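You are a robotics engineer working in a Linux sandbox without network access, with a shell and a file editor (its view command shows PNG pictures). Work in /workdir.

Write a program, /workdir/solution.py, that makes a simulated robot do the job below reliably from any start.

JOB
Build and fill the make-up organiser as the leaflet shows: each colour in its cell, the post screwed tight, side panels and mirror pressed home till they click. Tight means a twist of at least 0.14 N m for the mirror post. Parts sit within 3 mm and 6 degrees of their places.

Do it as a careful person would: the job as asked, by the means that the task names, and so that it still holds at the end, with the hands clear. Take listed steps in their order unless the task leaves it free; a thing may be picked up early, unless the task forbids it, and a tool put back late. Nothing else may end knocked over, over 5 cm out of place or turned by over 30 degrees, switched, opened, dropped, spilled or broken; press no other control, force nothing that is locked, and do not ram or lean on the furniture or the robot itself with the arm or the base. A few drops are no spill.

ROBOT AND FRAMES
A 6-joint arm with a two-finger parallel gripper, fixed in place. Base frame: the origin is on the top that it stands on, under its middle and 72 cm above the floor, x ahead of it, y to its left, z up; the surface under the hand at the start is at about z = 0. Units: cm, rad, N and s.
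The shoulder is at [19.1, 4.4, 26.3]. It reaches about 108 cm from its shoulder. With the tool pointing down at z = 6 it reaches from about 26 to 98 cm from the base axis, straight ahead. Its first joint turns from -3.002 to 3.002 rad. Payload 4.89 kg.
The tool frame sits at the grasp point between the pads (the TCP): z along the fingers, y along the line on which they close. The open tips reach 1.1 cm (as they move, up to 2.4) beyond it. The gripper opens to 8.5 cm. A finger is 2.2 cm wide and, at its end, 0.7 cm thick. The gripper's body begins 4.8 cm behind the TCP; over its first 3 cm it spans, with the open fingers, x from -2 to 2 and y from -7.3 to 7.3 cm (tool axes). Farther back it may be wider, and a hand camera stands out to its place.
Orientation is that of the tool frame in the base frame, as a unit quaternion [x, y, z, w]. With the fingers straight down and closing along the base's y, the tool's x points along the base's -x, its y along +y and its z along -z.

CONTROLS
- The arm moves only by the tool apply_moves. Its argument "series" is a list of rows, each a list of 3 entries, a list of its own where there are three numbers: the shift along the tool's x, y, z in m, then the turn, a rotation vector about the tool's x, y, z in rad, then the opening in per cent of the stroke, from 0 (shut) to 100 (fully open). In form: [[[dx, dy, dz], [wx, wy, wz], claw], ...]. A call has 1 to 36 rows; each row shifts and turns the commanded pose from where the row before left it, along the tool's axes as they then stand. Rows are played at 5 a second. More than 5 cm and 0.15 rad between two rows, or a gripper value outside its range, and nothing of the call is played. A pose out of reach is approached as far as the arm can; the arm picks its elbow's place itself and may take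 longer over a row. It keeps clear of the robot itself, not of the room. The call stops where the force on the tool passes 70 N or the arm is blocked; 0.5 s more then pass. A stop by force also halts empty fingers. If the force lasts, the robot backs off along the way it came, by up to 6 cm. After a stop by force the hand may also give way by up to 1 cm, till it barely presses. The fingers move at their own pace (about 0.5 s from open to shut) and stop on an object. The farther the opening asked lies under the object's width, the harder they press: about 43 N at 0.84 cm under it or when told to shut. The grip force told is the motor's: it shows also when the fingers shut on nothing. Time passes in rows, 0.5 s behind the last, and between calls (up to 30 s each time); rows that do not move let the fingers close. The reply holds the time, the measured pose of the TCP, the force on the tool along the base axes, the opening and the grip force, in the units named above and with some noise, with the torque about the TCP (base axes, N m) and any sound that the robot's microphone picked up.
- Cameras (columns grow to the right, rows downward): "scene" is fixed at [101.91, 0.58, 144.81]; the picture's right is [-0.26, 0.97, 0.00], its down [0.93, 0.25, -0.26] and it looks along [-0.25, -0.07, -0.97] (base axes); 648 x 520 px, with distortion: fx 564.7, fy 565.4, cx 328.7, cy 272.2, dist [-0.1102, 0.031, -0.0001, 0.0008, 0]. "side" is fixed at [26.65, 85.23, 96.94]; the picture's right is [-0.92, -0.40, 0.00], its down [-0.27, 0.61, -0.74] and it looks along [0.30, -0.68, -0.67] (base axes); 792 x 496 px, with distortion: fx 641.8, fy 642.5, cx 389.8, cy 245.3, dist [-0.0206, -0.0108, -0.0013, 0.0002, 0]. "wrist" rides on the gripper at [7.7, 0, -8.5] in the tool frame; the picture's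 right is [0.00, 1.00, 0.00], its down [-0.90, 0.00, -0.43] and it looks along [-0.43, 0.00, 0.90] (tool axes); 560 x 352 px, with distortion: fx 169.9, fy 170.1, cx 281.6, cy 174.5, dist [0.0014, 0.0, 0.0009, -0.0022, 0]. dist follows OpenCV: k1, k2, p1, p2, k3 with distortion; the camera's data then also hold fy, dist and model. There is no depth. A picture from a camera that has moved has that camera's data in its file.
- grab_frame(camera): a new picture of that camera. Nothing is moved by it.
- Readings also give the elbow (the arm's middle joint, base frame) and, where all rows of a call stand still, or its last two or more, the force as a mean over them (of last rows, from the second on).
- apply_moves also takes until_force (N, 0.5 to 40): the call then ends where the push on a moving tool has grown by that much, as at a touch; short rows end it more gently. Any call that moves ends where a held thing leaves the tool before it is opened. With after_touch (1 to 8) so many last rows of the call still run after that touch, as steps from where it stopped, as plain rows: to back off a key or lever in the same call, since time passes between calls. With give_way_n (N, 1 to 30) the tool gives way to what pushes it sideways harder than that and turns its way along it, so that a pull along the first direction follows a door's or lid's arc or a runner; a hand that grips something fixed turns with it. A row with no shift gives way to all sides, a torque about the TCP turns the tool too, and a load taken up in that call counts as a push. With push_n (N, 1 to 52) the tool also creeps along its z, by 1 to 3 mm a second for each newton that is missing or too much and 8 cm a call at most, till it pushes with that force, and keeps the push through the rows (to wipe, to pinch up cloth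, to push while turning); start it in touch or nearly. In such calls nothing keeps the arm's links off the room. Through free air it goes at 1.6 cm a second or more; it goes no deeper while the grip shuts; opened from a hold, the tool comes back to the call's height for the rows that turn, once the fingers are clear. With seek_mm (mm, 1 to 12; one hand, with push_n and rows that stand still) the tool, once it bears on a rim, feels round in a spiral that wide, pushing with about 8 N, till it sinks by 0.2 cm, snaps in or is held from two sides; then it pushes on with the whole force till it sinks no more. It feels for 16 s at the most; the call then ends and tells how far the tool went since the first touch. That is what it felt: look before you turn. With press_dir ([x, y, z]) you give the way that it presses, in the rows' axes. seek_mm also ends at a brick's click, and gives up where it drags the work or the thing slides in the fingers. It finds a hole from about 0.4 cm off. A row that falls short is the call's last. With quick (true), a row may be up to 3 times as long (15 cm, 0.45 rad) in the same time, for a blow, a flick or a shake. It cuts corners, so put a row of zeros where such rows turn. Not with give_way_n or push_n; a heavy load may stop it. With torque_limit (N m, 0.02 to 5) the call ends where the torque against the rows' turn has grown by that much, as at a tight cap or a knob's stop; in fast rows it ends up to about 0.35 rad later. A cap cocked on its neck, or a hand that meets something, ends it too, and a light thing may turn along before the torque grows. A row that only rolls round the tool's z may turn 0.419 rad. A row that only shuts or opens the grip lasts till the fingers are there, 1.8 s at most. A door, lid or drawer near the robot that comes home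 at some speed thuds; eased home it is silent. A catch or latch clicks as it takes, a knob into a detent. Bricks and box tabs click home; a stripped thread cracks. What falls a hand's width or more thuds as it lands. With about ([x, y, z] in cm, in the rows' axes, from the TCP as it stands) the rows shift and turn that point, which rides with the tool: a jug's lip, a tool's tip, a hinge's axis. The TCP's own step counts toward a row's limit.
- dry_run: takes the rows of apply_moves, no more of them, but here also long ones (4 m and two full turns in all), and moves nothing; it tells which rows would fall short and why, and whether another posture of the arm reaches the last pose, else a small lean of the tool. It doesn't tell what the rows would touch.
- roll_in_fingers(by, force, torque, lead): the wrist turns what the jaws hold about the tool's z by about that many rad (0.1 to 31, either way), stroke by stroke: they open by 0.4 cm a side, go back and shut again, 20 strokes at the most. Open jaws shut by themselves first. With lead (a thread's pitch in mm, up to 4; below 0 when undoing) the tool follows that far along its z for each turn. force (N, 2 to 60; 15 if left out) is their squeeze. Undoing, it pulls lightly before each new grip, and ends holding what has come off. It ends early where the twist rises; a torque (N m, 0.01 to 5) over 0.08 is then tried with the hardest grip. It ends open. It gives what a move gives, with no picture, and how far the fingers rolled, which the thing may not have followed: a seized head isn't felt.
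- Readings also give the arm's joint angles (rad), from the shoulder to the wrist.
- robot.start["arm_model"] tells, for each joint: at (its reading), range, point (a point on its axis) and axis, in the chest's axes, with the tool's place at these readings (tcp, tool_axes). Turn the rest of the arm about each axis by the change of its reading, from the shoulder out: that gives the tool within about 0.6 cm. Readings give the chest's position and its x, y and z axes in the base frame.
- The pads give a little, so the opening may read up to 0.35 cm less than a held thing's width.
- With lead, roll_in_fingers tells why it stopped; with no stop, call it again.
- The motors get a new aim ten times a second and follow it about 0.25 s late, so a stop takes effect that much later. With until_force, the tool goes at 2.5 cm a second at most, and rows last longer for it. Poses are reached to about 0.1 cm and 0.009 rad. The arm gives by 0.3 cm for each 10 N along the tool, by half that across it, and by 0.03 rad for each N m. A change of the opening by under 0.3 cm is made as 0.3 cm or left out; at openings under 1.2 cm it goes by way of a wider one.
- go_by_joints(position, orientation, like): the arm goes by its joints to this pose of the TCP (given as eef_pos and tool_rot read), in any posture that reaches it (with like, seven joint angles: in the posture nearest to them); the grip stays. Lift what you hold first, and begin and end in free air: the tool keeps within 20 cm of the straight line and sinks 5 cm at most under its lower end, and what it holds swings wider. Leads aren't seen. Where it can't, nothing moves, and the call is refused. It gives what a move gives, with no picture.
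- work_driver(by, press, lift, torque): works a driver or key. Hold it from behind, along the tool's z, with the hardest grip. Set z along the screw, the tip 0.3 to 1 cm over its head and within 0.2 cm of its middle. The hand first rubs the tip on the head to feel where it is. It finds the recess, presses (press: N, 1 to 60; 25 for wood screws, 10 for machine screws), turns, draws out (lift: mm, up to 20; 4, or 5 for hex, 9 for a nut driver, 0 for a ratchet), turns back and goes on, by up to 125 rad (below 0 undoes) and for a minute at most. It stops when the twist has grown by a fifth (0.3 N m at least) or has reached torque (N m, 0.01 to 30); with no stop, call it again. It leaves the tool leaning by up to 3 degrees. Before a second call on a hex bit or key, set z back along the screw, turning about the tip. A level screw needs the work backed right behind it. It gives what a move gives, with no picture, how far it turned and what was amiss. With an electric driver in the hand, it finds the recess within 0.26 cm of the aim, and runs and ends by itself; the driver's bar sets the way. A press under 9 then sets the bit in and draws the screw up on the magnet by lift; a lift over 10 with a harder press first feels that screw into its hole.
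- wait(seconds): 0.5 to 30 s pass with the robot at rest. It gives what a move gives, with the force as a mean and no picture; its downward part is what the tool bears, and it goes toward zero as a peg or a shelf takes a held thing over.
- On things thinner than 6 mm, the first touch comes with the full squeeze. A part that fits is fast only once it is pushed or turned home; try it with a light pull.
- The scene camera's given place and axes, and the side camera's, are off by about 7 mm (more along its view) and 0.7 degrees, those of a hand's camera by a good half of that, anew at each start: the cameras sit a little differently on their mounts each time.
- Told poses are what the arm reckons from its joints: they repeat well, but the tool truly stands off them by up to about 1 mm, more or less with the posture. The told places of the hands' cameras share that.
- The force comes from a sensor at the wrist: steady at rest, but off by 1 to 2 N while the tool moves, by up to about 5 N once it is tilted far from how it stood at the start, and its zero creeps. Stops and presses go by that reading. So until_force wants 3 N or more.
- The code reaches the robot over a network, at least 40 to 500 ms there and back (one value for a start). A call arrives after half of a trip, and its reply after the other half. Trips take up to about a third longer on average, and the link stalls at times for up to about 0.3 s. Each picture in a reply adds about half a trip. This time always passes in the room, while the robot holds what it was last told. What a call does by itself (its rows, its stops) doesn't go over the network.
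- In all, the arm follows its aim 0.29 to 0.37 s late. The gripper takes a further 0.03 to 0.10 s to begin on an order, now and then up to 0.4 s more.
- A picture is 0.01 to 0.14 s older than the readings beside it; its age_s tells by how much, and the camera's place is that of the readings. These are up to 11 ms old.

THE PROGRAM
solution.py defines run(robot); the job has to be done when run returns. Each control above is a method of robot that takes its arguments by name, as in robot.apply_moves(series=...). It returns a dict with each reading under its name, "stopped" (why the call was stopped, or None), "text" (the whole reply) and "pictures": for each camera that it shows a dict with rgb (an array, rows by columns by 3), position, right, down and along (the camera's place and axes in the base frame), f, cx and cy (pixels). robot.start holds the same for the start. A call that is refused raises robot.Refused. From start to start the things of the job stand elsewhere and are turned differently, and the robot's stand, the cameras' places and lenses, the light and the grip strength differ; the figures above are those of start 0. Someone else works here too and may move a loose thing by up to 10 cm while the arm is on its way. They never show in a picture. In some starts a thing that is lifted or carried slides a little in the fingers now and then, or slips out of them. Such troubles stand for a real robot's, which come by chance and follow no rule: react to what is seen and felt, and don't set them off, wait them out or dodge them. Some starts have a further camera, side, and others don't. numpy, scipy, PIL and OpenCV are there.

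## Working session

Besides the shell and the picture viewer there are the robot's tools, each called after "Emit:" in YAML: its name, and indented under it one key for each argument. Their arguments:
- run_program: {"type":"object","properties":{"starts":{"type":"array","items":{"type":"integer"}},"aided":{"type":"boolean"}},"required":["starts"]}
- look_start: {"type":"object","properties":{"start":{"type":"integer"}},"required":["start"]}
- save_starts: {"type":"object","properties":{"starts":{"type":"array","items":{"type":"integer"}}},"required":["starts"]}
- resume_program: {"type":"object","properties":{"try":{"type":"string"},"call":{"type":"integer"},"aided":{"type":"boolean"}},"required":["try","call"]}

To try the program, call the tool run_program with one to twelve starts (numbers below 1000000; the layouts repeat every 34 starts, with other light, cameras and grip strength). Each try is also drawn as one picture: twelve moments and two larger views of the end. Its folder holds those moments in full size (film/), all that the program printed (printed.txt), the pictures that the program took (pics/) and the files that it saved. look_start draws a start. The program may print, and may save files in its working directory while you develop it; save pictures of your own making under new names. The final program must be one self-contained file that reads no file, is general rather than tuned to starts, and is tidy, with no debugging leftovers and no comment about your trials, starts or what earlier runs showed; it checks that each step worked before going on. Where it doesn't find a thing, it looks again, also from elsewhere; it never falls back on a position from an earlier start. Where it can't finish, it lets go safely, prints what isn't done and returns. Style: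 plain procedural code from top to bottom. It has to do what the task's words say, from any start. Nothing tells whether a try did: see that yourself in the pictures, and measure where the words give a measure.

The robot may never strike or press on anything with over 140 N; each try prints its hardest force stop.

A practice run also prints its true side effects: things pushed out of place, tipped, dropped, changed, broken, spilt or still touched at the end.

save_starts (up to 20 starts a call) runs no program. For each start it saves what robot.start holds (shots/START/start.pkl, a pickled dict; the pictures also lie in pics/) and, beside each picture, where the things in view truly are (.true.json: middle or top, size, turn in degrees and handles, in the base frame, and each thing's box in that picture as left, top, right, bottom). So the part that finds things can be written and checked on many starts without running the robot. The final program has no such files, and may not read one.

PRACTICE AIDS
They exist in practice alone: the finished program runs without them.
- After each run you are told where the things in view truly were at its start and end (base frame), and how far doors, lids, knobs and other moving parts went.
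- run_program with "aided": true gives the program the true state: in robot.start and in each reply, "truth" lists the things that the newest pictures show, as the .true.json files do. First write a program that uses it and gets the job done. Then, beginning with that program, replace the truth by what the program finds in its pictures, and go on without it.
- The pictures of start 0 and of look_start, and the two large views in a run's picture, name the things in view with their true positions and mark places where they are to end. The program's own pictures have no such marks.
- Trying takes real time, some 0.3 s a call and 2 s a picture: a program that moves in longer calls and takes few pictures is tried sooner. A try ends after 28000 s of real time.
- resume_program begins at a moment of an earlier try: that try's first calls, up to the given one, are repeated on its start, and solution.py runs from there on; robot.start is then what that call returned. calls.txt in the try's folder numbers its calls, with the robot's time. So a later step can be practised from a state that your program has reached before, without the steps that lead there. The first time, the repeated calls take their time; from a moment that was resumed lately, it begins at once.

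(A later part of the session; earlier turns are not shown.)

```bash
cd /workdir; ls . dev dev/src runs; wc dev/src/*; cat dev/src/10_geometry.py dev/src/20_parts.py
```

```text
.:
camlib.py
dev
dump.py
dump2.py
pics
runs
shots
solution.py
start0

dev:
build.py
col1.py
core.py
dbg.py
explore1.py
explore2.py
explore3.py
fake.py
geo1.py
geo2.py
geo3.py
geo4.py
geo5.py
geo6.py
geohead.py
log.py
mech1.py
shapefit.py
showlog.py
src
t1.py
t2.py
t3.py
t4.py
t5.py
t6.py
vis.py

dev/src:
10_geometry.py
20_parts.py
30_arm.py
40_vision.py
50_plan.py

runs:
002_start1
004_start9
005_start9
006_start9
007_start9
008_start9
  179  1061  7776 dev/src/10_geometry.py
   51   483  3288 dev/src/20_parts.py
  128   813  6141 dev/src/30_arm.py
  123   930  7034 dev/src/40_vision.py
   63   371  2952 dev/src/50_plan.py
  544  3658 27191 total
"""Builds and fills the make-up organiser.

Lengths are in cm and angles in rad. A pose is a 4 x 4 matrix; unless said otherwise it is given in
the robot's frame. The organiser's own frame lies under the middle of its base, with x along the
base from the tray to the cup's ring and y towards the back.
"""
from types import SimpleNamespace as Record

import cv2
import numpy as np
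from numpy.linalg import inv, norm
from scipy.spatial.transform import Rotation

X, Y, Z = np.eye(3)
QUARTER = np.pi / 2


# ---------------------------------------------------------------------------------------------
# Poses and solids

def frame(place=(0, 0, 0), turn=(0, 0, 0)):
    """The pose (or stack of poses) with this place and rotation vector."""
    place, turn = np.broadcast_arrays(np.array(place, float), np.array(turn, float))
    pose = np.zeros(place.shape[:-1] + (4, 4))
    pose[..., :3, :3] = Rotation.from_rotvec(turn.reshape(-1, 3)).as_matrix().reshape(turn.shape + (3,))
    pose[..., :3, 3] = place
    pose[..., 3, 3] = 1
    return pose


def spin(angles):
    """Turns about z."""
    return frame(turn=np.multiply.outer(angles, Z))


def raised(pose, height):
    return frame(np.multiply.outer(height, Z)) @ pose


def twist(pose):
    """Place and rotation vector of a pose, as six numbers."""
    return np.concatenate([pose[..., :3, 3], Rotation.from_matrix(pose[..., :3, :3]).as_rotvec()], -1)


def apply(pose, points):
    return np.asarray(points, float) @ np.swapaxes(pose[..., :3, :3], -1, -2) + pose[..., None, :3, 3]


def place_of(pose, point=(0, 0, 0)):
    return pose[..., :3, :3] @ np.array(point, float) + pose[..., :3, 3]


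def unit(vectors):
    return vectors / (norm(vectors, axis=-1, keepdims=True) + 1e-12)


def box(middle, size, paint=None, turn=(0, 0, 0)):
    """A block of this paint. Without paint it is a hole, open towards its z, in the shapes listed before it."""
    return Record(pose=frame(middle, turn), half=np.array(size, float) / 2, round=False, paint=paint)


def rod(middle, width, length, paint=None, turn=(0, 0, 0)):
    return Record(pose=frame(middle, turn), half=np.array([width, width, length]) / 2, round=True, paint=paint)


def shape_distance(shape, points):
    """How far points lie outside one shape; negative within it."""
    local = (points - shape.pose[:3, 3]) @ shape.pose[:3, :3]
    over = np.abs(local) - shape.half
    if shape.round:
        over[..., 0] = np.hypot(local[..., 0], local[..., 1]) - shape.half[0]
        over[..., 1] = -np.inf
    if not shape.paint:
        over[..., 2] = -local[..., 2] - shape.half[2]
    return norm(np.maximum(over, 0), axis=-1) + np.minimum(over.max(-1), 0)


def distance(shapes, points):
    """How far points lie outside the solid that the shapes make up."""
    gap = np.full(points.shape[:-1], np.inf)
    for shape in shapes:
        own = shape_distance(shape, points)
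        gap = np.minimum(gap, own) if shape.paint else np.maximum(gap, -own)
    return gap


def first_hit(shapes, eye, rays):
    """The distance at which each ray from the eye meets the solid."""
    near, far = [], []
    for shape in shapes:
        start = (eye - shape.pose[:3, 3]) @ shape.pose[:3, :3]
        way = rays @ shape.pose[:3, :3] + 1e-12
        one, other = (-shape.half - start) / way, (shape.half - start) / way
        low, high = np.minimum(one, other), np.maximum(one, other)
        if shape.round:
            flat = way[:, 0] ** 2 + way[:, 1] ** 2
            middle = -(way[:, :2] @ start[:2]) / flat
            square = middle ** 2 - (start[:2] @ start[:2] - shape.half[0] ** 2) / flat
            root = np.sign(square) * np.sqrt(np.abs(square))
            low[:, :2], high[:, :2] = (middle - root)[:, None], (middle + root)[:, None]
        near.append(low.max(1))
        far.append(high.min(1))
    trials = np.array([a if shape.paint else b for shape, a, b in zip(shapes, near, far)]) + 1e-3
    filled = np.zeros(trials.shape, bool)
    for shape, a, b in zip(shapes, near, far):
        filled[(trials > a) & (trials < b)] = bool(shape.paint)
    return np.where(filled & (trials > 0), trials, np.inf).min(0)


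def spread(half, step):
    count = max(2, round(2 * half / step))
    return ((np.arange(count) + 0.5) / count * 2 - 1) * half


def circle(radius, step):
    angles = spread(np.pi, min(step / radius, 0.4))
    return np.stack([np.cos(angles), np.sin(angles), 0 * angles], 1)


def creases(shapes, step):
    """Points on the solid's outer edges, with the edges' directions."""
    points, ways = [], []
    for shape in shapes:
        half = shape.half
        if shape.round:
            out = circle(half[0], step)
            edges = [(out * half[0] + end * half[2] * Z, out, Z) for end in (-1, 1)]
        else:
            edges = [(np.outer(spread(half @ along, step), along) + half * (a * one + b * other), one, other)
                     for along, one, other in ((X, Y, Z), (Y, Z, X), (Z, X, Y)) for a in (-1, 1) for b in (-1, 1)]
        for edge, one, other in edges:
            filled = sum(distance(shapes, apply(shape.pose, edge + 0.02 * (a * one + b * other))) < 0
                         for a in (-1, 1) for b in (-1, 1))
            points.append(apply(shape.pose, edge)[filled == 1])
            ways.append((np.cross(one, other) + 0 * edge)[filled == 1] @ shape.pose[:3, :3].T)
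    return np.concatenate(points), np.concatenate(ways)


def outlines(shapes, eye, step):
    """Points on the lines along which the eye grazes the solid's rods, with the lines' directions."""
    points, ways = [np.zeros((0, 3))], [np.zeros((0, 3))]
    for shape in shapes:
        x, y, _ = (eye - shape.pose[:3, 3]) @ shape.pose[:3, :3]
        if shape.round and shape.paint and np.hypot(x, y) > 1.2 * shape.half[0]:
            for side in (-1, 1):
                angle = np.arctan2(y, x) + side * np.arccos(shape.half[0] / np.hypot(x, y))
                out = np.array([np.cos(angle), np.sin(angle), 0])
                line = np.outer(spread(shape.half[2], step), Z) + out * shape.half[0]
                inner, outer = (distance(shapes, apply(shape.pose, line + k * out)) for k in (-0.02, 0.02))
                line = apply(shape.pose, line + 0.005 * out)[(inner < 0) & (outer > 0)]
                points.append(line)
                ways.append(0 * line + shape.pose[:3, 2])
    return np.concatenate(points), np.concatenate(ways)


def skin(shapes, step):
    """Points on the solid's faces, with their outward normals and their paints."""
    points, normals, paints = [], [], []
    for shape in shapes:
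        half = shape.half
        faces = []
        for out, one, other in ((Z, X, Y),) if shape.round else ((Z, X, Y), (X, Y, Z), (Y, Z, X)):
            face = np.array([a * one + b * other
                             for a in spread(half @ one, step) for b in spread(half @ other, step)])
            faces += [(face + end * half * out, 0 * face + end * out) for end in (-1, 1)]
        if shape.round:
            out = circle(half[0], step)
            faces += [(out * half[0] + z * Z, out) for z in spread(half[2], step)]
            faces += [(out * (half[0] - 0.15) + end * half[2] * Z, 0 * out + end * Z) for end in (-1, 1)]
        for face, out in faces:
            face, out = apply(shape.pose, face), out @ shape.pose[:3, :3].T * (1 if shape.paint else -1)
            bare = (distance(shapes, face - 0.01 * out) < 0) & (distance(shapes, face + 0.01 * out) > 0)
            points.append(face[bare])
            normals.append(out[bare])
    points, normals = np.concatenate(points), np.concatenate(normals)
    paints = np.empty(len(points), object)
    for shape in shapes:
        paints[shape_distance(shape, points - 0.01 * normals) < 0] = shape.paint
    return points, normals, paints


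# ---------------------------------------------------------------------------------------------
# The kit. A part's frame lies under the middle of its foot, with z up and x along its length.

FLOOR = 1.4                                  # top of the base plate
TRAY = np.array([-8.1, -1.9, FLOOR])         # middle of the tray's floor
TRAY_RIM = 3.6
STAND = np.array([3.4, -2.6, FLOOR])         # middle of the floor between the side panels
PANEL_FOOT = 0.6                             # bottom of the side panels' slots
ROOF = PANEL_FOOT + 4.8                      # the side panels' shoulders
RING = np.array([11.5, -2.6, FLOOR])
STUD = np.array([-8.1, 4.6, FLOOR])
BOARD = 0.8                                  # thickness of the boards that the kit is laid out on
ROWS = (('red', 'pink', 'orange'), ('blue', 'teal', 'yellow'))      # back row, front row
ACROSS = (QUARTER, 0, 0)                     # turns a rod to lie along y

BASE_SHAPES = [
    box((0, 0, 0.7), (29.6, 13.4, 1.4), 'wood'),
    box(TRAY + 1.1 * Z, (12.4, 8.6, 2.2), 'wood'), box(TRAY + 1.1 * Z, (11, 7.2, 2.2)),
    box(TRAY + 1.1 * Z, (11.7, 0.5, 2.2)),
    *[box(TRAY + (x, 0, 1.1), (0.5, 7.9, 2.2)) for x in (-1.9, 1.9)],
    *[box(STAND + (x, 0, -0.4), (0.7, 5.9, 0.8)) for x in (-3.2, 3.2)],
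    box(STAND + (0, 3.06, 0.575), (5.1, 0.5, 1.15), 'wood'),
    rod(RING + 0.3 * Z, 5.8, 0.6, 'wood'), rod(RING + 0.3 * Z, 5.1, 0.6),
    rod(STUD + 0.575 * Z, 0.6, 1.15, 'brass')]
LONG_SHAPES = [box((0, 0, 1.5), (11.6, 0.4, 3), 'white'), *[box((x, 0, 2.225), (0.6, 0.4, 1.55)) for x in (-1.9, 1.9)]]
SHORT_SHAPES = [box((0, 0, 1.5), (7.8, 0.4, 3), 'sage'), box((0, 0, 0.775), (0.55, 0.4, 1.55), turn=np.pi * X)]
SIDE_SHAPES = [box((0, 0, 2.4), (5.8, 0.6, 4.8), 'wood'), box((0, 0, 5.3), (2.4, 0.6, 1), 'wood')]
TOP_SHAPES = [box((0, 0, 0.4), (8.8, 5.8, 0.8), 'wood'), *[box((x, 0, 0.4), (0.75, 2.55, 0.8)) for x in (-3.2, 3.2)],
              rod((0, 0, 1.1), 4.8, 0.6, 'wood'), rod((0, 0, 1.1), 4.25, 0.6)]
DRAWER_SHAPES = [box((0, 0, 1.85), (5.6, 5.6, 3.7), 'sage'), box((0, 0, 2), (5.1, 5.1, 3.4)),
                 rod((0, -3.15, 2), 0.6, 0.7, 'brass', ACROSS), rod((0, -4.05, 2), 1.5, 1.1, 'brass', ACROSS)]
CUP_SHAPES = [rod((0, 0, 3.6), 4.8, 7.2, 'white'), rod((0, 0, 3.8), 4.1, 6.8)]
DISH_SHAPES = [rod((0, 0, 0.95), 4, 1.9, 'rose'), rod((0, 0, 1.15), 3.25, 1.5), rod((0, 0, 1.5), 0.6, 2.2, 'rose')]
POST_SHAPES = [rod((0, 0, 0.675), 2.15, 1.35, 'brass'), rod((0, 0, 4.5), 1.15, 6.4, 'brass'),
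               rod((0, 0, 8.6), 2.4, 1.8, 'brass'), rod((0, 0, 10.1), 0.55, 1.2, 'brass')]
MIRROR_SHAPES = [rod((0, 0, 1), 1.6, 2, 'brass'), rod((0, 0, 6.55), 9.1, 1, 'brass', ACROSS),
                 rod((0, -0.48, 6.55), 8.27, 0.04, 'glass', ACROSS)]


def bottle_shapes(colour):
    return [rod((0, 0, 1.7), 3.06, 3.4, colour), rod((0, 0, 5.2), 1.5, 3.6, 'white')]


def new_thing(name, shapes, **more):
    """Something to be seen and kept clear of; its pose is None till it is found."""
    points, normals, paints = skin(shapes, 0.6)
    middle = (points.min(0) + points.max(0)) / 2
    return Record(name=name, shapes=shapes, edges=creases(shapes, 0.25), points=points, normals=normals,
                  paints=paints, middle=middle, radius=norm(points - middle, axis=1).max() + 0.4, pose=None, **more)
```

```bash
cd /workdir; cat dev/src/30_arm.py dev/src/40_vision.py
```

```text
# ---------------------------------------------------------------------------------------------
# The arm

STROKE = 8.5


def read(job, reply):
    job.reply = reply
    job.tool = frame(reply['eef_pos'], Rotation.from_quat(reply['tool_rot']).as_rotvec())
    job.joints = np.array(reply['joint angles'])[job.arm.used]
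    job.width = reply['grip_width']


def arm_model(start):
    model = start['arm_model']
    used = norm(model['axis'], axis=1) > 0.5
    chest = frame(start['chest position'])
    chest[:3, :3] = np.transpose(start['chest axes'])
    tool = frame(model['tcp'], Rotation.from_matrix(np.transpose(model['tool_axes'])).as_rotvec())
    return Record(used=used, at=np.array(model['at'])[used], limits=np.array(model['range'])[used].T,
                  points=apply(chest, model['point'])[used], tool=chest @ tool,
                  axes=unit(np.array(model['axis'])[used] @ chest[:3, :3].T))


def posture(arm, joints):
    """The tool's pose and each joint's point and axis, for a stack of joint angles."""
    link, points, axes = np.eye(4), [], []
    for k, (point, axis) in enumerate(zip(arm.points, arm.axes)):
        link = link @ frame(point, np.outer(joints[:, k] - arm.at[k], axis)) @ frame(-point)
        points.append(place_of(link, point))
        axes.append(link[:, :3, :3] @ axis)
    return link @ arm.tool, np.stack(points, 1), np.stack(axes, 1)


def solve_joints(arm, tools):
    """Joint angles, elbow up, for a stack of tool poses, and which of the poses are within reach."""
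    joints = np.tile([0, 0.5, 1.5, 2.2, QUARTER, 0], (len(tools), 1))
    wrists = place_of(tools, -24 * Z) - arm.points[0]
    joints[:, 0] = np.arctan2(wrists[:, 1], wrists[:, 0]) - 0.25
    joints[:, 5] = twist(inv(posture(arm, joints)[0]) @ tools)[:, 5]
    for _ in range(14):
        reached, points, axes = posture(arm, joints)
        miss = np.hstack([(tools - reached)[:, :3, 3] / 30, twist(tools @ inv(reached))[:, 3:]])
        slopes = np.concatenate([np.cross(axes, reached[:, None, :3, 3] - points) / 30, axes], 2)
        step = np.linalg.solve(slopes @ slopes.transpose(0, 2, 1) + 1e-4 * np.eye(6), slopes @ miss[..., None])[..., 0]
        joints += step / np.maximum(1, np.abs(step).max(1, keepdims=True) / 0.5)
        joints[:, 2] = np.maximum(joints[:, 2], 0.2)
    joints[:, 5] = (joints[:, 5] + np.pi) % (2 * np.pi) - np.pi
    inside = ((joints > arm.limits[0] + 0.03) & (joints < arm.limits[1] - 0.03)).all(1)
    return joints, inside & (norm(miss, axis=1) < 1e-3) & (np.abs(joints[:, 4] - QUARTER) < 1.25)


def tip_length(width):
    """How far the fingertips reach beyond the grasp point at this opening."""
    return np.sqrt(5.75 ** 2 - (width / 2 - 0.55) ** 2) - 3.3


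def hand_balls(width):
    """The gripper and its camera as balls (x, y, z, radius) in the tool's frame."""
    half, tip = width / 2, tip_length(width)
    finger = [(x, half + 0.35, tip - 0.35 - 0.6 * k, 0.35) for x in (-0.78, -0.26, 0.26, 0.78) for k in range(6)]
    finger += [(x, half + 0.85, tip - 1.2 - 0.8 * k, 0.57) for x in (-0.45, 0.45) for k in range(4)]
    finger += [(x, half + 0.75, tip - 4.45, 0.65) for x in (-1.35, -0.45, 0.45, 1.35)]
    for x in (-0.7, 0.7):
        finger += [(x, half + 1.5, tip - 4.3, 0.8), (x, half + 2.4, tip - 5.1, 0.85)]
        finger += list(np.linspace((x, half + 2.4, tip - 5.1, 1), (x, 5.6 + half / 7, -6.4 - half / 2, 1), 4)[1:])
        finger += list(np.linspace((x, half + 0.75, tip - 4.45, 1), (x, 1.3, -7.7, 1.3), 4)[1:])
    body = [(x, y, -8.1, 2) for x in (-1.5, 1.5) for y in (-2, 0, 2)] + [(0, 0, z, 4.2) for z in (-12, -15.5, -19)]
    return np.vstack([finger, np.array(finger) * (1, -1, 1, 1), body, (4.5, 0, -12, 2.5), (8.2, 0, -10, 3)])


def arm_balls(arm, joints):
    """The wrist, forearm and upper arm as balls in the robot's frame, for a stack of joint angles."""
    tools, points, axes = posture(arm, joints)
    upper = points[:, 2] + 14 * axes[:, 2]
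    links = ((place_of(tools, -24.2 * Z), points[:, 4], 5.8, 3), (points[:, 4], points[:, 3] + 2 * axes[:, 3], 6, 3),
             (points[:, 3], points[:, 2], 5, 8), (upper, points[:, 1], 7, 7))
    return np.concatenate([np.insert(np.linspace(one, other, count, axis=1), 3, radius, axis=2)
                           for one, other, radius, count in links], 1)


def placed(balls, tools):
    centres = apply(tools, balls[:, :3])
    return np.concatenate([centres, 0 * centres[..., :1] + balls[:, 3:]], -1)


def follow(job, poses, **options):
    """Plays the poses as rows. Returns why the arm stopped short, or None."""
    for first in range(0, len(poses), 36):
        some = np.array(poses[first:first + 36])
        steps = twist(inv(np.concatenate([job.aim[None], some[:-1]])) @ some)
        rows = [[(step[:3] / 100).tolist(), step[3:].tolist(), 100 * job.opening / STROKE] for step in steps]
        read(job, job.robot.apply_moves(series=rows, **options))
        job.aim = job.tool if job.reply['stopped'] else some[-1]
        if job.reply['stopped']:
            break
    return job.reply['stopped']


def line(start, goal, step):
    """Poses along the straight way to the goal, at most step apart."""
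    move = twist(inv(start) @ goal)
    count = int(max(norm(move[:3]) / step, norm(move[3:]) / 0.14)) + 1
    moves = np.outer(np.arange(1, count + 1) / count, move)
    return start @ frame(moves[:, :3], moves[:, 3:])


def move(job, goal, step=3.0, **options):
    return follow(job, line(job.aim, goal, step), **options)


def set_fingers(job, opening):
    job.opening = float(np.clip(opening, 0, STROKE))
    follow(job, [job.aim])


def settle(job, goal, point=(0, 0, 0)):
    """Corrects the aim till a point that rides with the tool stands as it would at the goal."""
    move(job, goal, 1.5)
    follow(job, [goal])
    for _ in range(8):
        miss = twist(inv(job.tool @ frame(point)) @ goal @ frame(point))
        if norm(miss[:2]) < 0.025 and abs(miss[2]) < 0.06 and np.abs(miss[3:]).max() < 0.006:
            break
        follow(job, [job.aim @ frame(point) @ frame(0.6 * miss[:3], 0.5 * miss[3:]) @ frame(-np.array(point))])
        job.aim = goal


# ---------------------------------------------------------------------------------------------
# Pictures, and fitting a thing's edges to them

def new_view(job, camera, picture):
    """A picture with its camera's pose, and the distance at which the robot blocks each pixel."""
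    told = frame(picture['position'])
    told[:3, :3] = Rotation.from_matrix(np.transpose([picture[k] for k in ('right', 'down', 'along')])).as_matrix()
    view = Record(camera=camera, told=told, pose=told @ job.mounts[camera], lens=np.array(picture['dist'], float),
                  focal=np.array([picture['f'], picture['fy']]), centre=np.array([picture['cx'], picture['cy']]),
                  soft=cv2.GaussianBlur(picture['rgb'].astype(np.float32), (0, 0), 0.6), tool=job.tool)
    height, width = view.soft.shape[:2]
    pixels = np.mgrid[1:width + 1:3, 1:height + 1:3].T.astype(float)
    flat = cv2.undistortPoints(((pixels - view.centre) / view.focal).reshape(-1, 1, 2), np.eye(3), view.lens)
    rays = unit(np.insert(flat[:, 0], 2, 1, axis=1)) @ view.pose[:3, :3].T
    balls = placed(hand_balls(job.width), job.tool)
    balls = balls[:-5] if camera == 'wrist' else np.vstack([balls, arm_balls(job.arm, job.joints[None])[0]])
    towards = balls[:, :3] - view.pose[:3, 3]
    along = rays @ towards.T
    hits = (along > 0) & ((towards ** 2).sum(1) - along ** 2 < (balls[:, 3] + 0.01 * along) ** 2)
    blocked = np.where(hits, along - balls[:, 3] / 2, 1e3).min(1).reshape(pixels.shape[:2])
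    view.blocked = blocked.repeat(3, 0).repeat(3, 1)
    return view


def look(job, camera='wrist'):
    return new_view(job, camera, job.robot.grab_frame(camera=camera)['pictures'][camera])


def project(view, points):
    local = (points - view.pose[:3, 3]) @ view.pose[:3, :3]
    depth = np.maximum(local[..., 2], 0.1)
    x, y = local[..., 0] / depth, local[..., 1] / depth
    k1, k2, p1, p2, k3 = view.lens
    square = np.minimum(x * x + y * y, 6)
    radial = 1 + square * (k1 + square * (k2 + square * k3))
    return np.stack([x * radial + 2 * p1 * x * y + p2 * (square + 2 * x * x),
                     y * radial + 2 * p2 * x * y + p1 * (square + 2 * y * y)], -1) * view.focal + view.centre


def in_sight(view, points, solids):
    """Which points lie in the picture, hidden neither by the robot nor by a (thing, pose) of solids."""
    eye = view.pose[:3, 3]
    pixels = project(view, points)
    limit = np.array(view.soft.shape[1::-1]) - 5
    column, row = np.clip(pixels, 0, limit).astype(int).T
    far, rays = norm(points - eye, axis=1), unit(points - eye)
    seen = ((pixels > 4) & (pixels < limit)).all(1) & (far < view.blocked[row, column])
    for thing, pose in solids:
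        near = seen & (norm(np.cross(rays, place_of(pose, thing.middle) - eye), axis=1) < thing.radius)
        if near.any():
            seen[near] = first_hit(thing.shapes, place_of(inv(pose), eye), rays[near] @ pose[:3, :3]) > far[near] - 0.2
    return seen


def seen_edges(view, thing, pose, others):
    """The thing's edge points that the view shows: in its own frame, as pixels, and their normals there."""
    grazed = outlines(thing.shapes, place_of(inv(pose), view.pose[:3, 3]), 0.25)
    points, ways = (np.concatenate(pair) for pair in zip(thing.edges, grazed))
    pixels = project(view, apply(pose, points))
    along = project(view, apply(pose, points + 0.1 * ways)) - pixels
    seen = in_sight(view, apply(pose, points), [(thing, pose)] + others) & (norm(along, axis=1) > 0.08)
    return points[seen], pixels[seen], unit(along[seen]) @ [[0, 1], [-1, 0]]


def find_steps(view, pixels, normals, reach):
    """How far along each normal the colour changes most, and how clear that step is (0 to 1)."""
    shifts = np.arange(-reach - 1, reach + 1.01, 0.5)
    probes = pixels[:, None] + shifts[:, None] * normals[:, None]
    beside = (normals @ [[0, -1], [1, 0]])[:, None]
    colours = sum(cv2.remap(view.soft, (probes + k * beside).astype(np.float32), None, cv2.INTER_CUBIC,
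                            borderMode=cv2.BORDER_REPLICATE) for k in (-1, 0, 1)) / 3
    slopes = norm(colours[:, 2:] - colours[:, :-2], axis=2)
    peaks = (slopes[:, 1:-1] >= slopes[:, :-2]) & (slopes[:, 1:-1] > slopes[:, 2:])
    best = (peaks * slopes[:, 1:-1] * np.exp(-0.85 * (shifts[2:-2] / reach) ** 2)).argmax(1)
    each = np.arange(len(pixels))
    before, top, after = (slopes[each, best + k] for k in (0, 1, 2))
    offsets = shifts[best + 2] + 0.25 * np.clip((before - after) / np.minimum(before - 2 * top + after, -1e-6), -2, 2)
    contrast = top / (colours[each, best + 2].mean(1) + 30)
    return offsets, np.clip((contrast - 0.04) / 0.12, 0, 1) * peaks[each, best]


def fit(views, thing, pose, slack, reaches, others=(), pivot=None, mount=None):
    """Moves the pose till the thing's edges lie on those in the views.

    slack says how far it may be off along and about the pivot's axes (its own, if none is given),
    reaches how many pixels are searched in each round. A camera's mount, if given, is corrected
    along with it. Returns the pose and the share of the edges in sight that were matched.
    """
    first = pivot = pose if pivot is None else pivot
    offset, share = inv(pivot) @ pose, 0.0
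    stiffness = 1 / np.concatenate([slack, [1, 1, 1, 0.05, 0.05, 0.05]]) ** 2
    for reach in reaches:
        found = []
        for view in views:
            points, pixels, normals = seen_edges(view, thing, pose, list(others))
            if len(points):
                offsets, weights = find_steps(view, pixels, normals, reach)
                world = apply(pose, points)
                pulls = np.stack([((project(view, world + 0.01 * axis) - pixels) * normals).sum(1) / 0.01
                                  for axis in (X, Y, Z)], 1)
                own, seen = pulls @ pivot[:3, :3], -pulls @ view.pose[:3, :3] * (mount is not None)
                slopes = np.hstack([own, np.cross(apply(offset, points), own),
                                    seen, np.cross(apply(inv(view.pose), world), seen)])
                found.append((slopes, offsets, weights))
        if not found:
            return pose, 0.0
        slopes, offsets, weights = (np.concatenate(column) for column in zip(*found))
        drift = np.concatenate([twist(inv(first) @ pivot), np.zeros(6)])
        step = np.zeros(12)
        for tolerance in max(0.35, reach / 4) * np.array([2, 1.4, 1, 1, 1]):
            trust = weights / (1 + ((offsets - slopes @ step) / tolerance) ** 2) ** 2
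            step = np.linalg.solve(slopes.T @ (slopes * trust[:, None]) + np.diag(stiffness),
                                   slopes.T @ (offsets * trust) - stiffness * drift)
        pivot = pivot @ frame(step[:3], step[3:6])
        pose = pivot @ offset
        share = (weights * (np.abs(offsets - slopes @ step) < 0.7)).sum() / (len(weights) + 10)
        if mount is not None:
            mount[:] = mount @ frame(step[6:9], step[9:])
            for view in views:
                view.pose = view.told @ mount
    return pose, share
```

```bash
cd /workdir; cat dev/src/50_plan.py dev/mech1.py dev/log.py dev/build.py dev/dbg.py
```

```text
# ---------------------------------------------------------------------------------------------
# Keeping clear

def standing(job, but=None):
    """(thing, pose) of everything that has been found and isn't in the hand."""
    return [(thing, thing.pose) for thing in job.things.values()
            if thing.pose is not None and thing is not but and thing is not job.held]


def gaps(balls, solids):
    """How near each set of balls comes to the table or to one of the solids, up to 3 cm."""
    least = np.minimum(balls[..., 2] - balls[..., 3], 3)
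    for thing, pose in solids:
        near = norm(balls[..., :3] - place_of(pose, thing.middle), axis=-1) < thing.radius + balls[..., 3] + 2
        if near.any():
            gap = distance(thing.shapes, apply(inv(pose), balls[near][:, :3])) - balls[near][:, 3]
            least[near] = np.minimum(least[near], gap)
    return least.min(-1)


def room(job, tools, balls, solids):
    """The gap left by the hand's balls and by the arm at each tool pose; -9 if it is out of reach."""
    gap = gaps(placed(balls, tools), solids)
    free = gap > 0
    if free.any():
        joints, reached = solve_joints(job.arm, tools[free])
        gap[free] = np.where(reached, np.minimum(gap[free], gaps(arm_balls(job.arm, joints), solids) - 0.5), -9)
    return gap


def moving_balls(job):
    balls = hand_balls(job.width)
    if job.held is None:
        return balls
    return np.vstack([balls, np.insert(apply(job.hold, job.held.points[::2]), 3, 0.3, axis=1)])


def hoisted(job, pose, height):
    """The joint angles that bring the pose up to this height, drawn in as far as the reach asks."""
    inward = unit((job.arm.points[0] - pose[:3, 3]) * (1, 1, 0))
    poses = frame(np.outer(np.arange(0, 16, 0.5), inward)) @ raised(pose, max(0, height - pose[2, 3]))
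    joints, reached = solve_joints(job.arm, poses)
    return joints[reached.argmax()]


def travel(job, goal):
    """Goes up, across and down to the goal, no higher than it takes to clear everything."""
    balls, solids = moving_balls(job), standing(job)
    for height in np.arange(min(job.aim[2, 3], goal[2, 3]), 45, 2):
        ends = np.array([hoisted(job, pose, height) for pose in (job.aim, goal)])
        fine = posture(job.arm, np.linspace(*ends, 20))[0]
        steps = twist(inv(fine[:-1]) @ fine[1:])
        count = int(20 * max(norm(steps[:, :3], axis=1).max() / 4, norm(steps[:, 3:], axis=1).max() / 0.14)) + 1
        joints = np.linspace(*ends, 3 * count + 1)
        path = posture(job.arm, joints)[0]
        if min(gaps(placed(balls, path), solids).min(), gaps(arm_balls(job.arm, joints), solids).min()) > 1.5:
            break
    rise = line(job.aim, path[0], 3) if height > job.aim[2, 3] else path[:0]
    fall = line(path[-1], goal, 3) if height > goal[2, 3] else line(path[-4], goal, 4.5)
    across = path[3::3] if height > goal[2, 3] else path[3:-1:3]
    return follow(job, [*rise, *across, *fall, goal])
np.set_printoptions(suppress=True, linewidth=200, precision=3)
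DOWN = frame(turn=np.pi * Y)
def yaw(x, y, z, a): return frame((x, y, z), np.radians(a) * Z)
def grip(point, width, depth, angle=0, pitch=0):
    return frame(point) @ spin(angle) @ DOWN @ frame(turn=pitch * Y) @ frame((depth - tip_length(width)) * Z)
def best(job, poses, width, solids):
    poses = np.array(poses); g = np.minimum(room(job, poses, hand_balls(width), solids), room(job, raised(poses, 6), hand_balls(width), solids))
    j, ok = solve_joints(job.arm, poses)
    k = (np.minimum(g, .6) - .02 * np.abs(j[:, 5])).argmax(); print('   gap', round(g[k], 2), 'j6', round(j[k, 5], 2)); return k
def tell(job, tag, goal=None):
    r = job.reply
    print('  ', tag, len(job.robot.log), 'miss', twist(inv(goal) @ job.tool) if goal is not None else '', 'F', r['contact_force'], 'T', r['wrist_torque'], 'w', r['grip_width'], r['finger_force'], r['stopped'], [l for l in r['text'].split('\n') if not l.startswith(('time', 'eef', 'tool_rot', 'contact', 'wrist_t', 'grip_w', 'finger_f', 'joint', 'elbow', 'chest'))], {k: v for k, v in r.items() if k not in ('text', 'time', 'eef_pos', 'tool_rot', 'contact_force', 'wrist_torque', 'grip_width', 'finger_force', 'joint angles', 'elbow', 'chest position', 'chest axes', 'pictures', 'stopped', 'truth')})
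FLAT = [1, 1, .05, .003, .003, .1]
def pick(job, part, g, width, turns):
    print('==', part.name)
    k = best(job, [part.pose @ spin(a) @ g for a in turns], width + 1.4, standing(job)); part.pose = part.pose @ spin(turns[k])
    job.opening = min(8.5, width + 2.5)
    views = []
    for side in (-5, 0):
        travel(job, raised(part.pose @ g @ frame(side * Y), 7 if side else 6)); views.append(look(job))
    old = part.pose
    part.pose, share = fit(views, part, part.pose, FLAT if len(turns) < 3 else FLAT[:5] + [1e-4], [4, 3, 2, 2], standing(job, part))
    print('   fit', twist(inv(old) @ part.pose), round(share, 2))
    goal = part.pose @ g
    set_fingers(job, min(8.5, width + 1.4))
    settle(job, raised(goal, 2.5)); move(job, goal, .5, until_force=6); tell(job, 'down', goal)
    set_fingers(job, max(0, width - 1)); follow(job, [job.aim]); tell(job, 'shut', goal)
    m = twist(inv(job.tool) @ goal) * (1, 0, 1, 0, 1, 0)
    job.hold = frame(m[:3], m[3:]) @ inv(g); job.held = part
    move(job, raised(goal, 2), .5); tell(job, 'lift', goal); move(job, raised(goal, 6), 2)
    inhand(job, look(job))
def inhand(job, v):
    p, share = fit([v], job.held, v.tool @ job.hold, [.3, .1, .3, .02, .05, .02], [3, 2, 2], pivot=v.tool)
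    print('   inhand', twist(inv(v.tool) @ p @ inv(job.hold)), round(share, 2))
def lookbase(job):
    v = look(job); base = job.things['base']; old = base.pose
    base.pose, share = fit([v], base, base.pose, [1, 1, .1, .001, .001, .1], [3, 2, 2], standing(job, base) + ([(job.held, job.tool @ job.hold)] if job.held else []))
    print('   base', twist(inv(old) @ base.pose), round(share, 2)); return v
def put(job, part, home, entry, width, turns, press=0, release=True):
    base = job.things['base']
    k = best(job, [base.pose @ home @ spin(a) @ inv(job.hold) for a in turns], width + .8, standing(job)); home = home @ spin(turns[k])
    travel(job, raised(base.pose @ home @ inv(job.hold), entry + 2)); inhand(job, lookbase(job))
    goal = base.pose @ home @ inv(job.hold)
    settle(job, raised(goal, entry + .3), job.hold[:3, 3]); tell(job, 'over', goal)
    move(job, raised(goal, -.3), .2, until_force=4); tell(job, 'in', goal)
    if job.tool[2, 3] - goal[2, 3] > entry - .15:
        follow(job, [job.aim] * 5, push_n=8, seek_mm=2); tell(job, 'seek', goal)
    if press:
        follow(job, [job.aim] * 3, push_n=press); tell(job, 'press', goal)
        follow(job, [job.aim] * 3); tell(job, 'rest', goal)
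    if release: let_go(job, part, width, goal, base.pose @ home)
def let_go(job, part, width, goal, pose):
    set_fingers(job, width + .8); tell(job, 'open', goal); job.held = None; part.pose = pose
    move(job, raised(job.aim, 7), 1.5); set_fingers(job, 8.5)
    v = lookbase(job); p, share = fit([v], part, part.pose, [1, 1, 1, .1, .1, .1], [3, 2, 2], standing(job, part))
    print('   check', twist(inv(part.pose) @ p), round(share, 2))

def main(robot):
    job = Record(robot=robot, arm=arm_model(robot.start), mounts=dict(wrist=np.eye(4), scene=np.eye(4)), things={}, held=None, opening=8.5)
    read(job, robot.start); job.aim = job.tool
    B = yaw(60.1, -13.4, 0, 135)
    for name, shapes, pose in [('base', BASE_SHAPES, B), ('long', LONG_SHAPES, yaw(75.036, -40.675, .87, 133.3)), ('short1', SHORT_SHAPES, yaw(86.346, -41.696, .87, -136.7)), ('short2', SHORT_SHAPES, yaw(74.653, -29.351, .87, -136.7)),
            ('side1', SIDE_SHAPES, yaw(46.627, 3.543, .87, 45)), ('side2', SIDE_SHAPES, yaw(43.08, 7.07, .87, 45)), ('top', TOP_SHAPES, yaw(52.3, 13.3, 1.67, 114)), ('drawer', DRAWER_SHAPES, yaw(40.3, 23.5, .87, -70) @ frame((0, .9, 0))),
            ('cup', CUP_SHAPES, yaw(32.2, 14.5, .87, 0)), ('dish', DISH_SHAPES, yaw(39.059, 11.119, .87, 0)), ('post', POST_SHAPES, yaw(39.209, -3.152, .87, 0)), ('mirror', MIRROR_SHAPES, B @ yaw(35.5, 7.5, .87, 0))] + [
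            (c, bottle_shapes(c), yaw(x, y, .87, 0)) for c, x, y in [('blue', 78.4, -33.3), ('pink', 82.6, -37.7), ('yellow', 82.8, -25.5), ('orange', 85.5, -19.9), ('red', 90.3, -26.2), ('teal', 97.3, -33.8)]]:
        job.things[name] = new_thing(name, shapes); job.things[name].pose = pose
    T = job.things; base = T['base']
    views = []
    for a, x, z in ((0, -6, 8), (QUARTER, -6, 9), (np.pi, -6, 8), (np.pi, 2, 14), (-QUARTER, -5, 9)):
        tool = B @ frame((x, -2, z)) @ spin(a + .3) @ DOWN @ frame(-3 * X)
        if room(job, tool[None], hand_balls(8.5), standing(job))[0] > .5: travel(job, tool); views.append(look(job))
    base.pose, share = fit(views, base, B, [1, 1, 1, .1, .1, .1], [8, 6, 4, 3, 2, 2], mount=job.mounts['wrist'])
    print(len(views), twist(base.pose), share, twist(job.mounts['wrist']))
    two = [0, np.pi]; rnd = list(np.arange(24) * np.pi / 12)
    pick(job, T['long'], grip((0, 0, 2.2), .4, .8), .4, two); put(job, T['long'], frame(TRAY), 2.2, .4, two)
    for n, x in (('short2', -1.9), ('short1', 1.9)):
        pick(job, T[n], grip((1.9, 0, 2.2), .4, .8), .4, two); put(job, T[n], frame(TRAY + x * X, QUARTER * Z), 3, .4, two)
    for n, x in (('side1', -3.2), ('side2', 3.2)):
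        pick(job, T[n], grip((0, 0, 4.4), .6, 1), .6, two); put(job, T[n], frame(STAND + (x, 0, -.8), QUARTER * Z), .8, .6, two, press=40)
    pick(job, T['top'], grip((0, 0, .4), 5.8, .3), 5.8, two); put(job, T['top'], frame(STAND + 4 * Z), 1, 5.8, two)
    d = T['drawer']; pick(job, d, grip((0, -2.1, 2), 5.6, 1.2, QUARTER), 5.6, [0])
    home = frame(STAND); travel(job, base.pose @ home @ frame((0, -6.5, 3)) @ inv(job.hold)); inhand(job, lookbase(job))
    goal = base.pose @ home @ frame((0, -2.1, .12)) @ inv(job.hold); settle(job, base.pose @ home @ frame((0, -6.2, .12)) @ inv(job.hold))
    move(job, goal, .3, until_force=4); tell(job, 'slid', goal); let_go(job, d, 5.6, goal, base.pose @ home @ frame((0, -2.1, 0)))
    set_fingers(job, 0); push = base.pose @ home @ frame((0, -5.7, 0)) @ grip((0, 0, 2), 0, .6, QUARTER, 0)
    travel(job, raised(base.pose @ frame(-3 * Y) @ inv(base.pose) @ push, 6)); move(job, base.pose @ frame(-3 * Y) @ inv(base.pose) @ push, 1); move(job, push, .2, until_force=4); tell(job, 'push', push)
    d.pose = base.pose @ home; move(job, base.pose @ frame(-1 * Y) @ inv(base.pose) @ push); let_go(job, d, 0, push, base.pose @ home)
    for c, x, y in (('red', -3.8, 1.9), ('pink', 0, 1.9), ('orange', 3.8, 1.9), ('blue', -3.8, -1.9), ('yellow', 3.8, -1.9)):
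        pick(job, T[c], grip((0, 0, 6), 1.5, 1.2), 1.5, rnd); put(job, T[c], frame(TRAY + (x, y, 0)), 3, 1.5, rnd)
    pick(job, T['cup'], grip((0, 0, 5.8), 4.8, 1.4), 4.8, rnd); put(job, T['cup'], frame(RING), .6, 4.8, rnd)
    pick(job, T['dish'], grip((0, 0, 1.4), 4, .6), 4, rnd); put(job, T['dish'], frame(STAND + 4.8 * Z), .6, 4, rnd)
    pick(job, T['post'], grip((0, 0, 8.6), 2.4, .9), 2.4, rnd); put(job, T['post'], frame(STUD), 1.15, 2.4, rnd, release=False)
    goal = base.pose @ frame(STUD) @ inv(job.hold)
    for k in range(3):
        read(job, robot.roll_in_fingers(by=20, force=20, torque=.2, lead=1)); job.aim = job.tool; tell(job, 'roll', job.tool @ frame((goal[2, 3] - job.tool[2, 3]) * -Z))
        if 'twist' in job.reply['text'] or 'torque' in job.reply['text'].replace('wrist_torque', ''): break
    let_go(job, T['post'], 2.4, goal, base.pose @ frame(STUD))
    pick(job, T['mirror'], grip((0, 0, 9.2), 1, 1), 1, two); put(job, T['mirror'], frame(STUD + 9.5 * Z) @ (spin(0) if T['mirror'].pose[:3, 0] @ B[:3, 0] > 0 else spin(np.pi)), 1.2, 1, [0], press=40)

def run(robot):
    robot = _Logged(robot)
    try: main(robot)
    finally: robot.save()
import pickle as _pickle, time as _time


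class _Logged:
    def __init__(self, robot):
        self._robot, self.start, self.Refused, self.log = robot, robot.start, robot.Refused, []

    def __getattr__(self, name):
        def call(**kw):
            r = getattr(self._robot, name)(**kw)
            self.log.append((name, kw, {k: v for k, v in r.items() if k != 'truth'}))
            return r
        return call

    def save(self):
        _pickle.dump((self.start, self.log), open('log.pkl', 'wb'))
import sys,glob
core=''.join(open(f).read() for f in sorted(glob.glob('/workdir/dev/src/*.py')))
open('/workdir/dev/core.py','w').write(core)
open('/workdir/solution.py','w').write(core+''.join('\n\n'+open(f).read() for f in sys.argv[1:]))
import sys,pickle,time; sys.path[:0]=['/workdir','/workdir/dev']
from core import *
import camlib
from camlib import save,grid,start,truth
np.set_printoptions(suppress=True,linewidth=200,precision=3)
def draw(v,items,s=2,gain=1.2,crop=None,block=True,others=[]):
    im=np.clip(v.soft*gain,0,255).astype(np.uint8)
    if block:
        m=(v.blocked[:im.shape[0],:im.shape[1]]<500).astype(np.uint8); e=m-cv2.erode(m,np.ones((3,3),np.uint8)); im[e>0]=(255,0,255)
    im=cv2.resize(im,None,fx=s,fy=s,interpolation=cv2.INTER_CUBIC)
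    for t,p in items:
        for q in (seen_edges(v,t,p,others)[1]+.5)*s-.5: cv2.circle(im,(int(round(q[0])),int(round(q[1]))),1 if s>2 else 0,(0,255,255),-1)
    if crop:
        t,p=items[0]; c=(project(v,place_of(p,t.middle))*s).astype(int)
        im=cv2.copyMakeBorder(im,crop,crop,crop,crop,0); c=np.clip(c,0,[im.shape[1]-2*crop,im.shape[0]-2*crop]); im=im[c[1]+crop//2:c[1]+crop//2+crop,c[0]+crop//2:c[0]+crop//2+crop]
    return im
import glob
def load(run):
    d=glob.glob(f'/workdir/runs/{run:03d}_*')[0]
    st,log=pickle.load(open(d+'/log.pkl','rb'))
    job=Record(arm=arm_model(st),mounts=dict(wrist=np.eye(4),scene=np.eye(4)),things={},held=None); read(job,st); V={}
    for i,(n,kw,r) in enumerate(log,1):
        if 'eef_pos' in r: read(job,r)
        elif n=='grab_frame': V[i]=new_view(job,kw['camera'],r['pictures'][kw['camera']])
    return job,V,log
def zoomv(v,x0,y0,w,h,s,gain=1.2): return cv2.resize(np.clip(v.soft[y0:y0+h,x0:x0+w]*gain,0,255).astype(np.uint8),None,fx=s,fy=s,interpolation=cv2.INTER_CUBIC)
def label(im,t): im=im.copy(); cv2.putText(im,str(t),(4,16),0,.55,(255,255,255),1); return im
```

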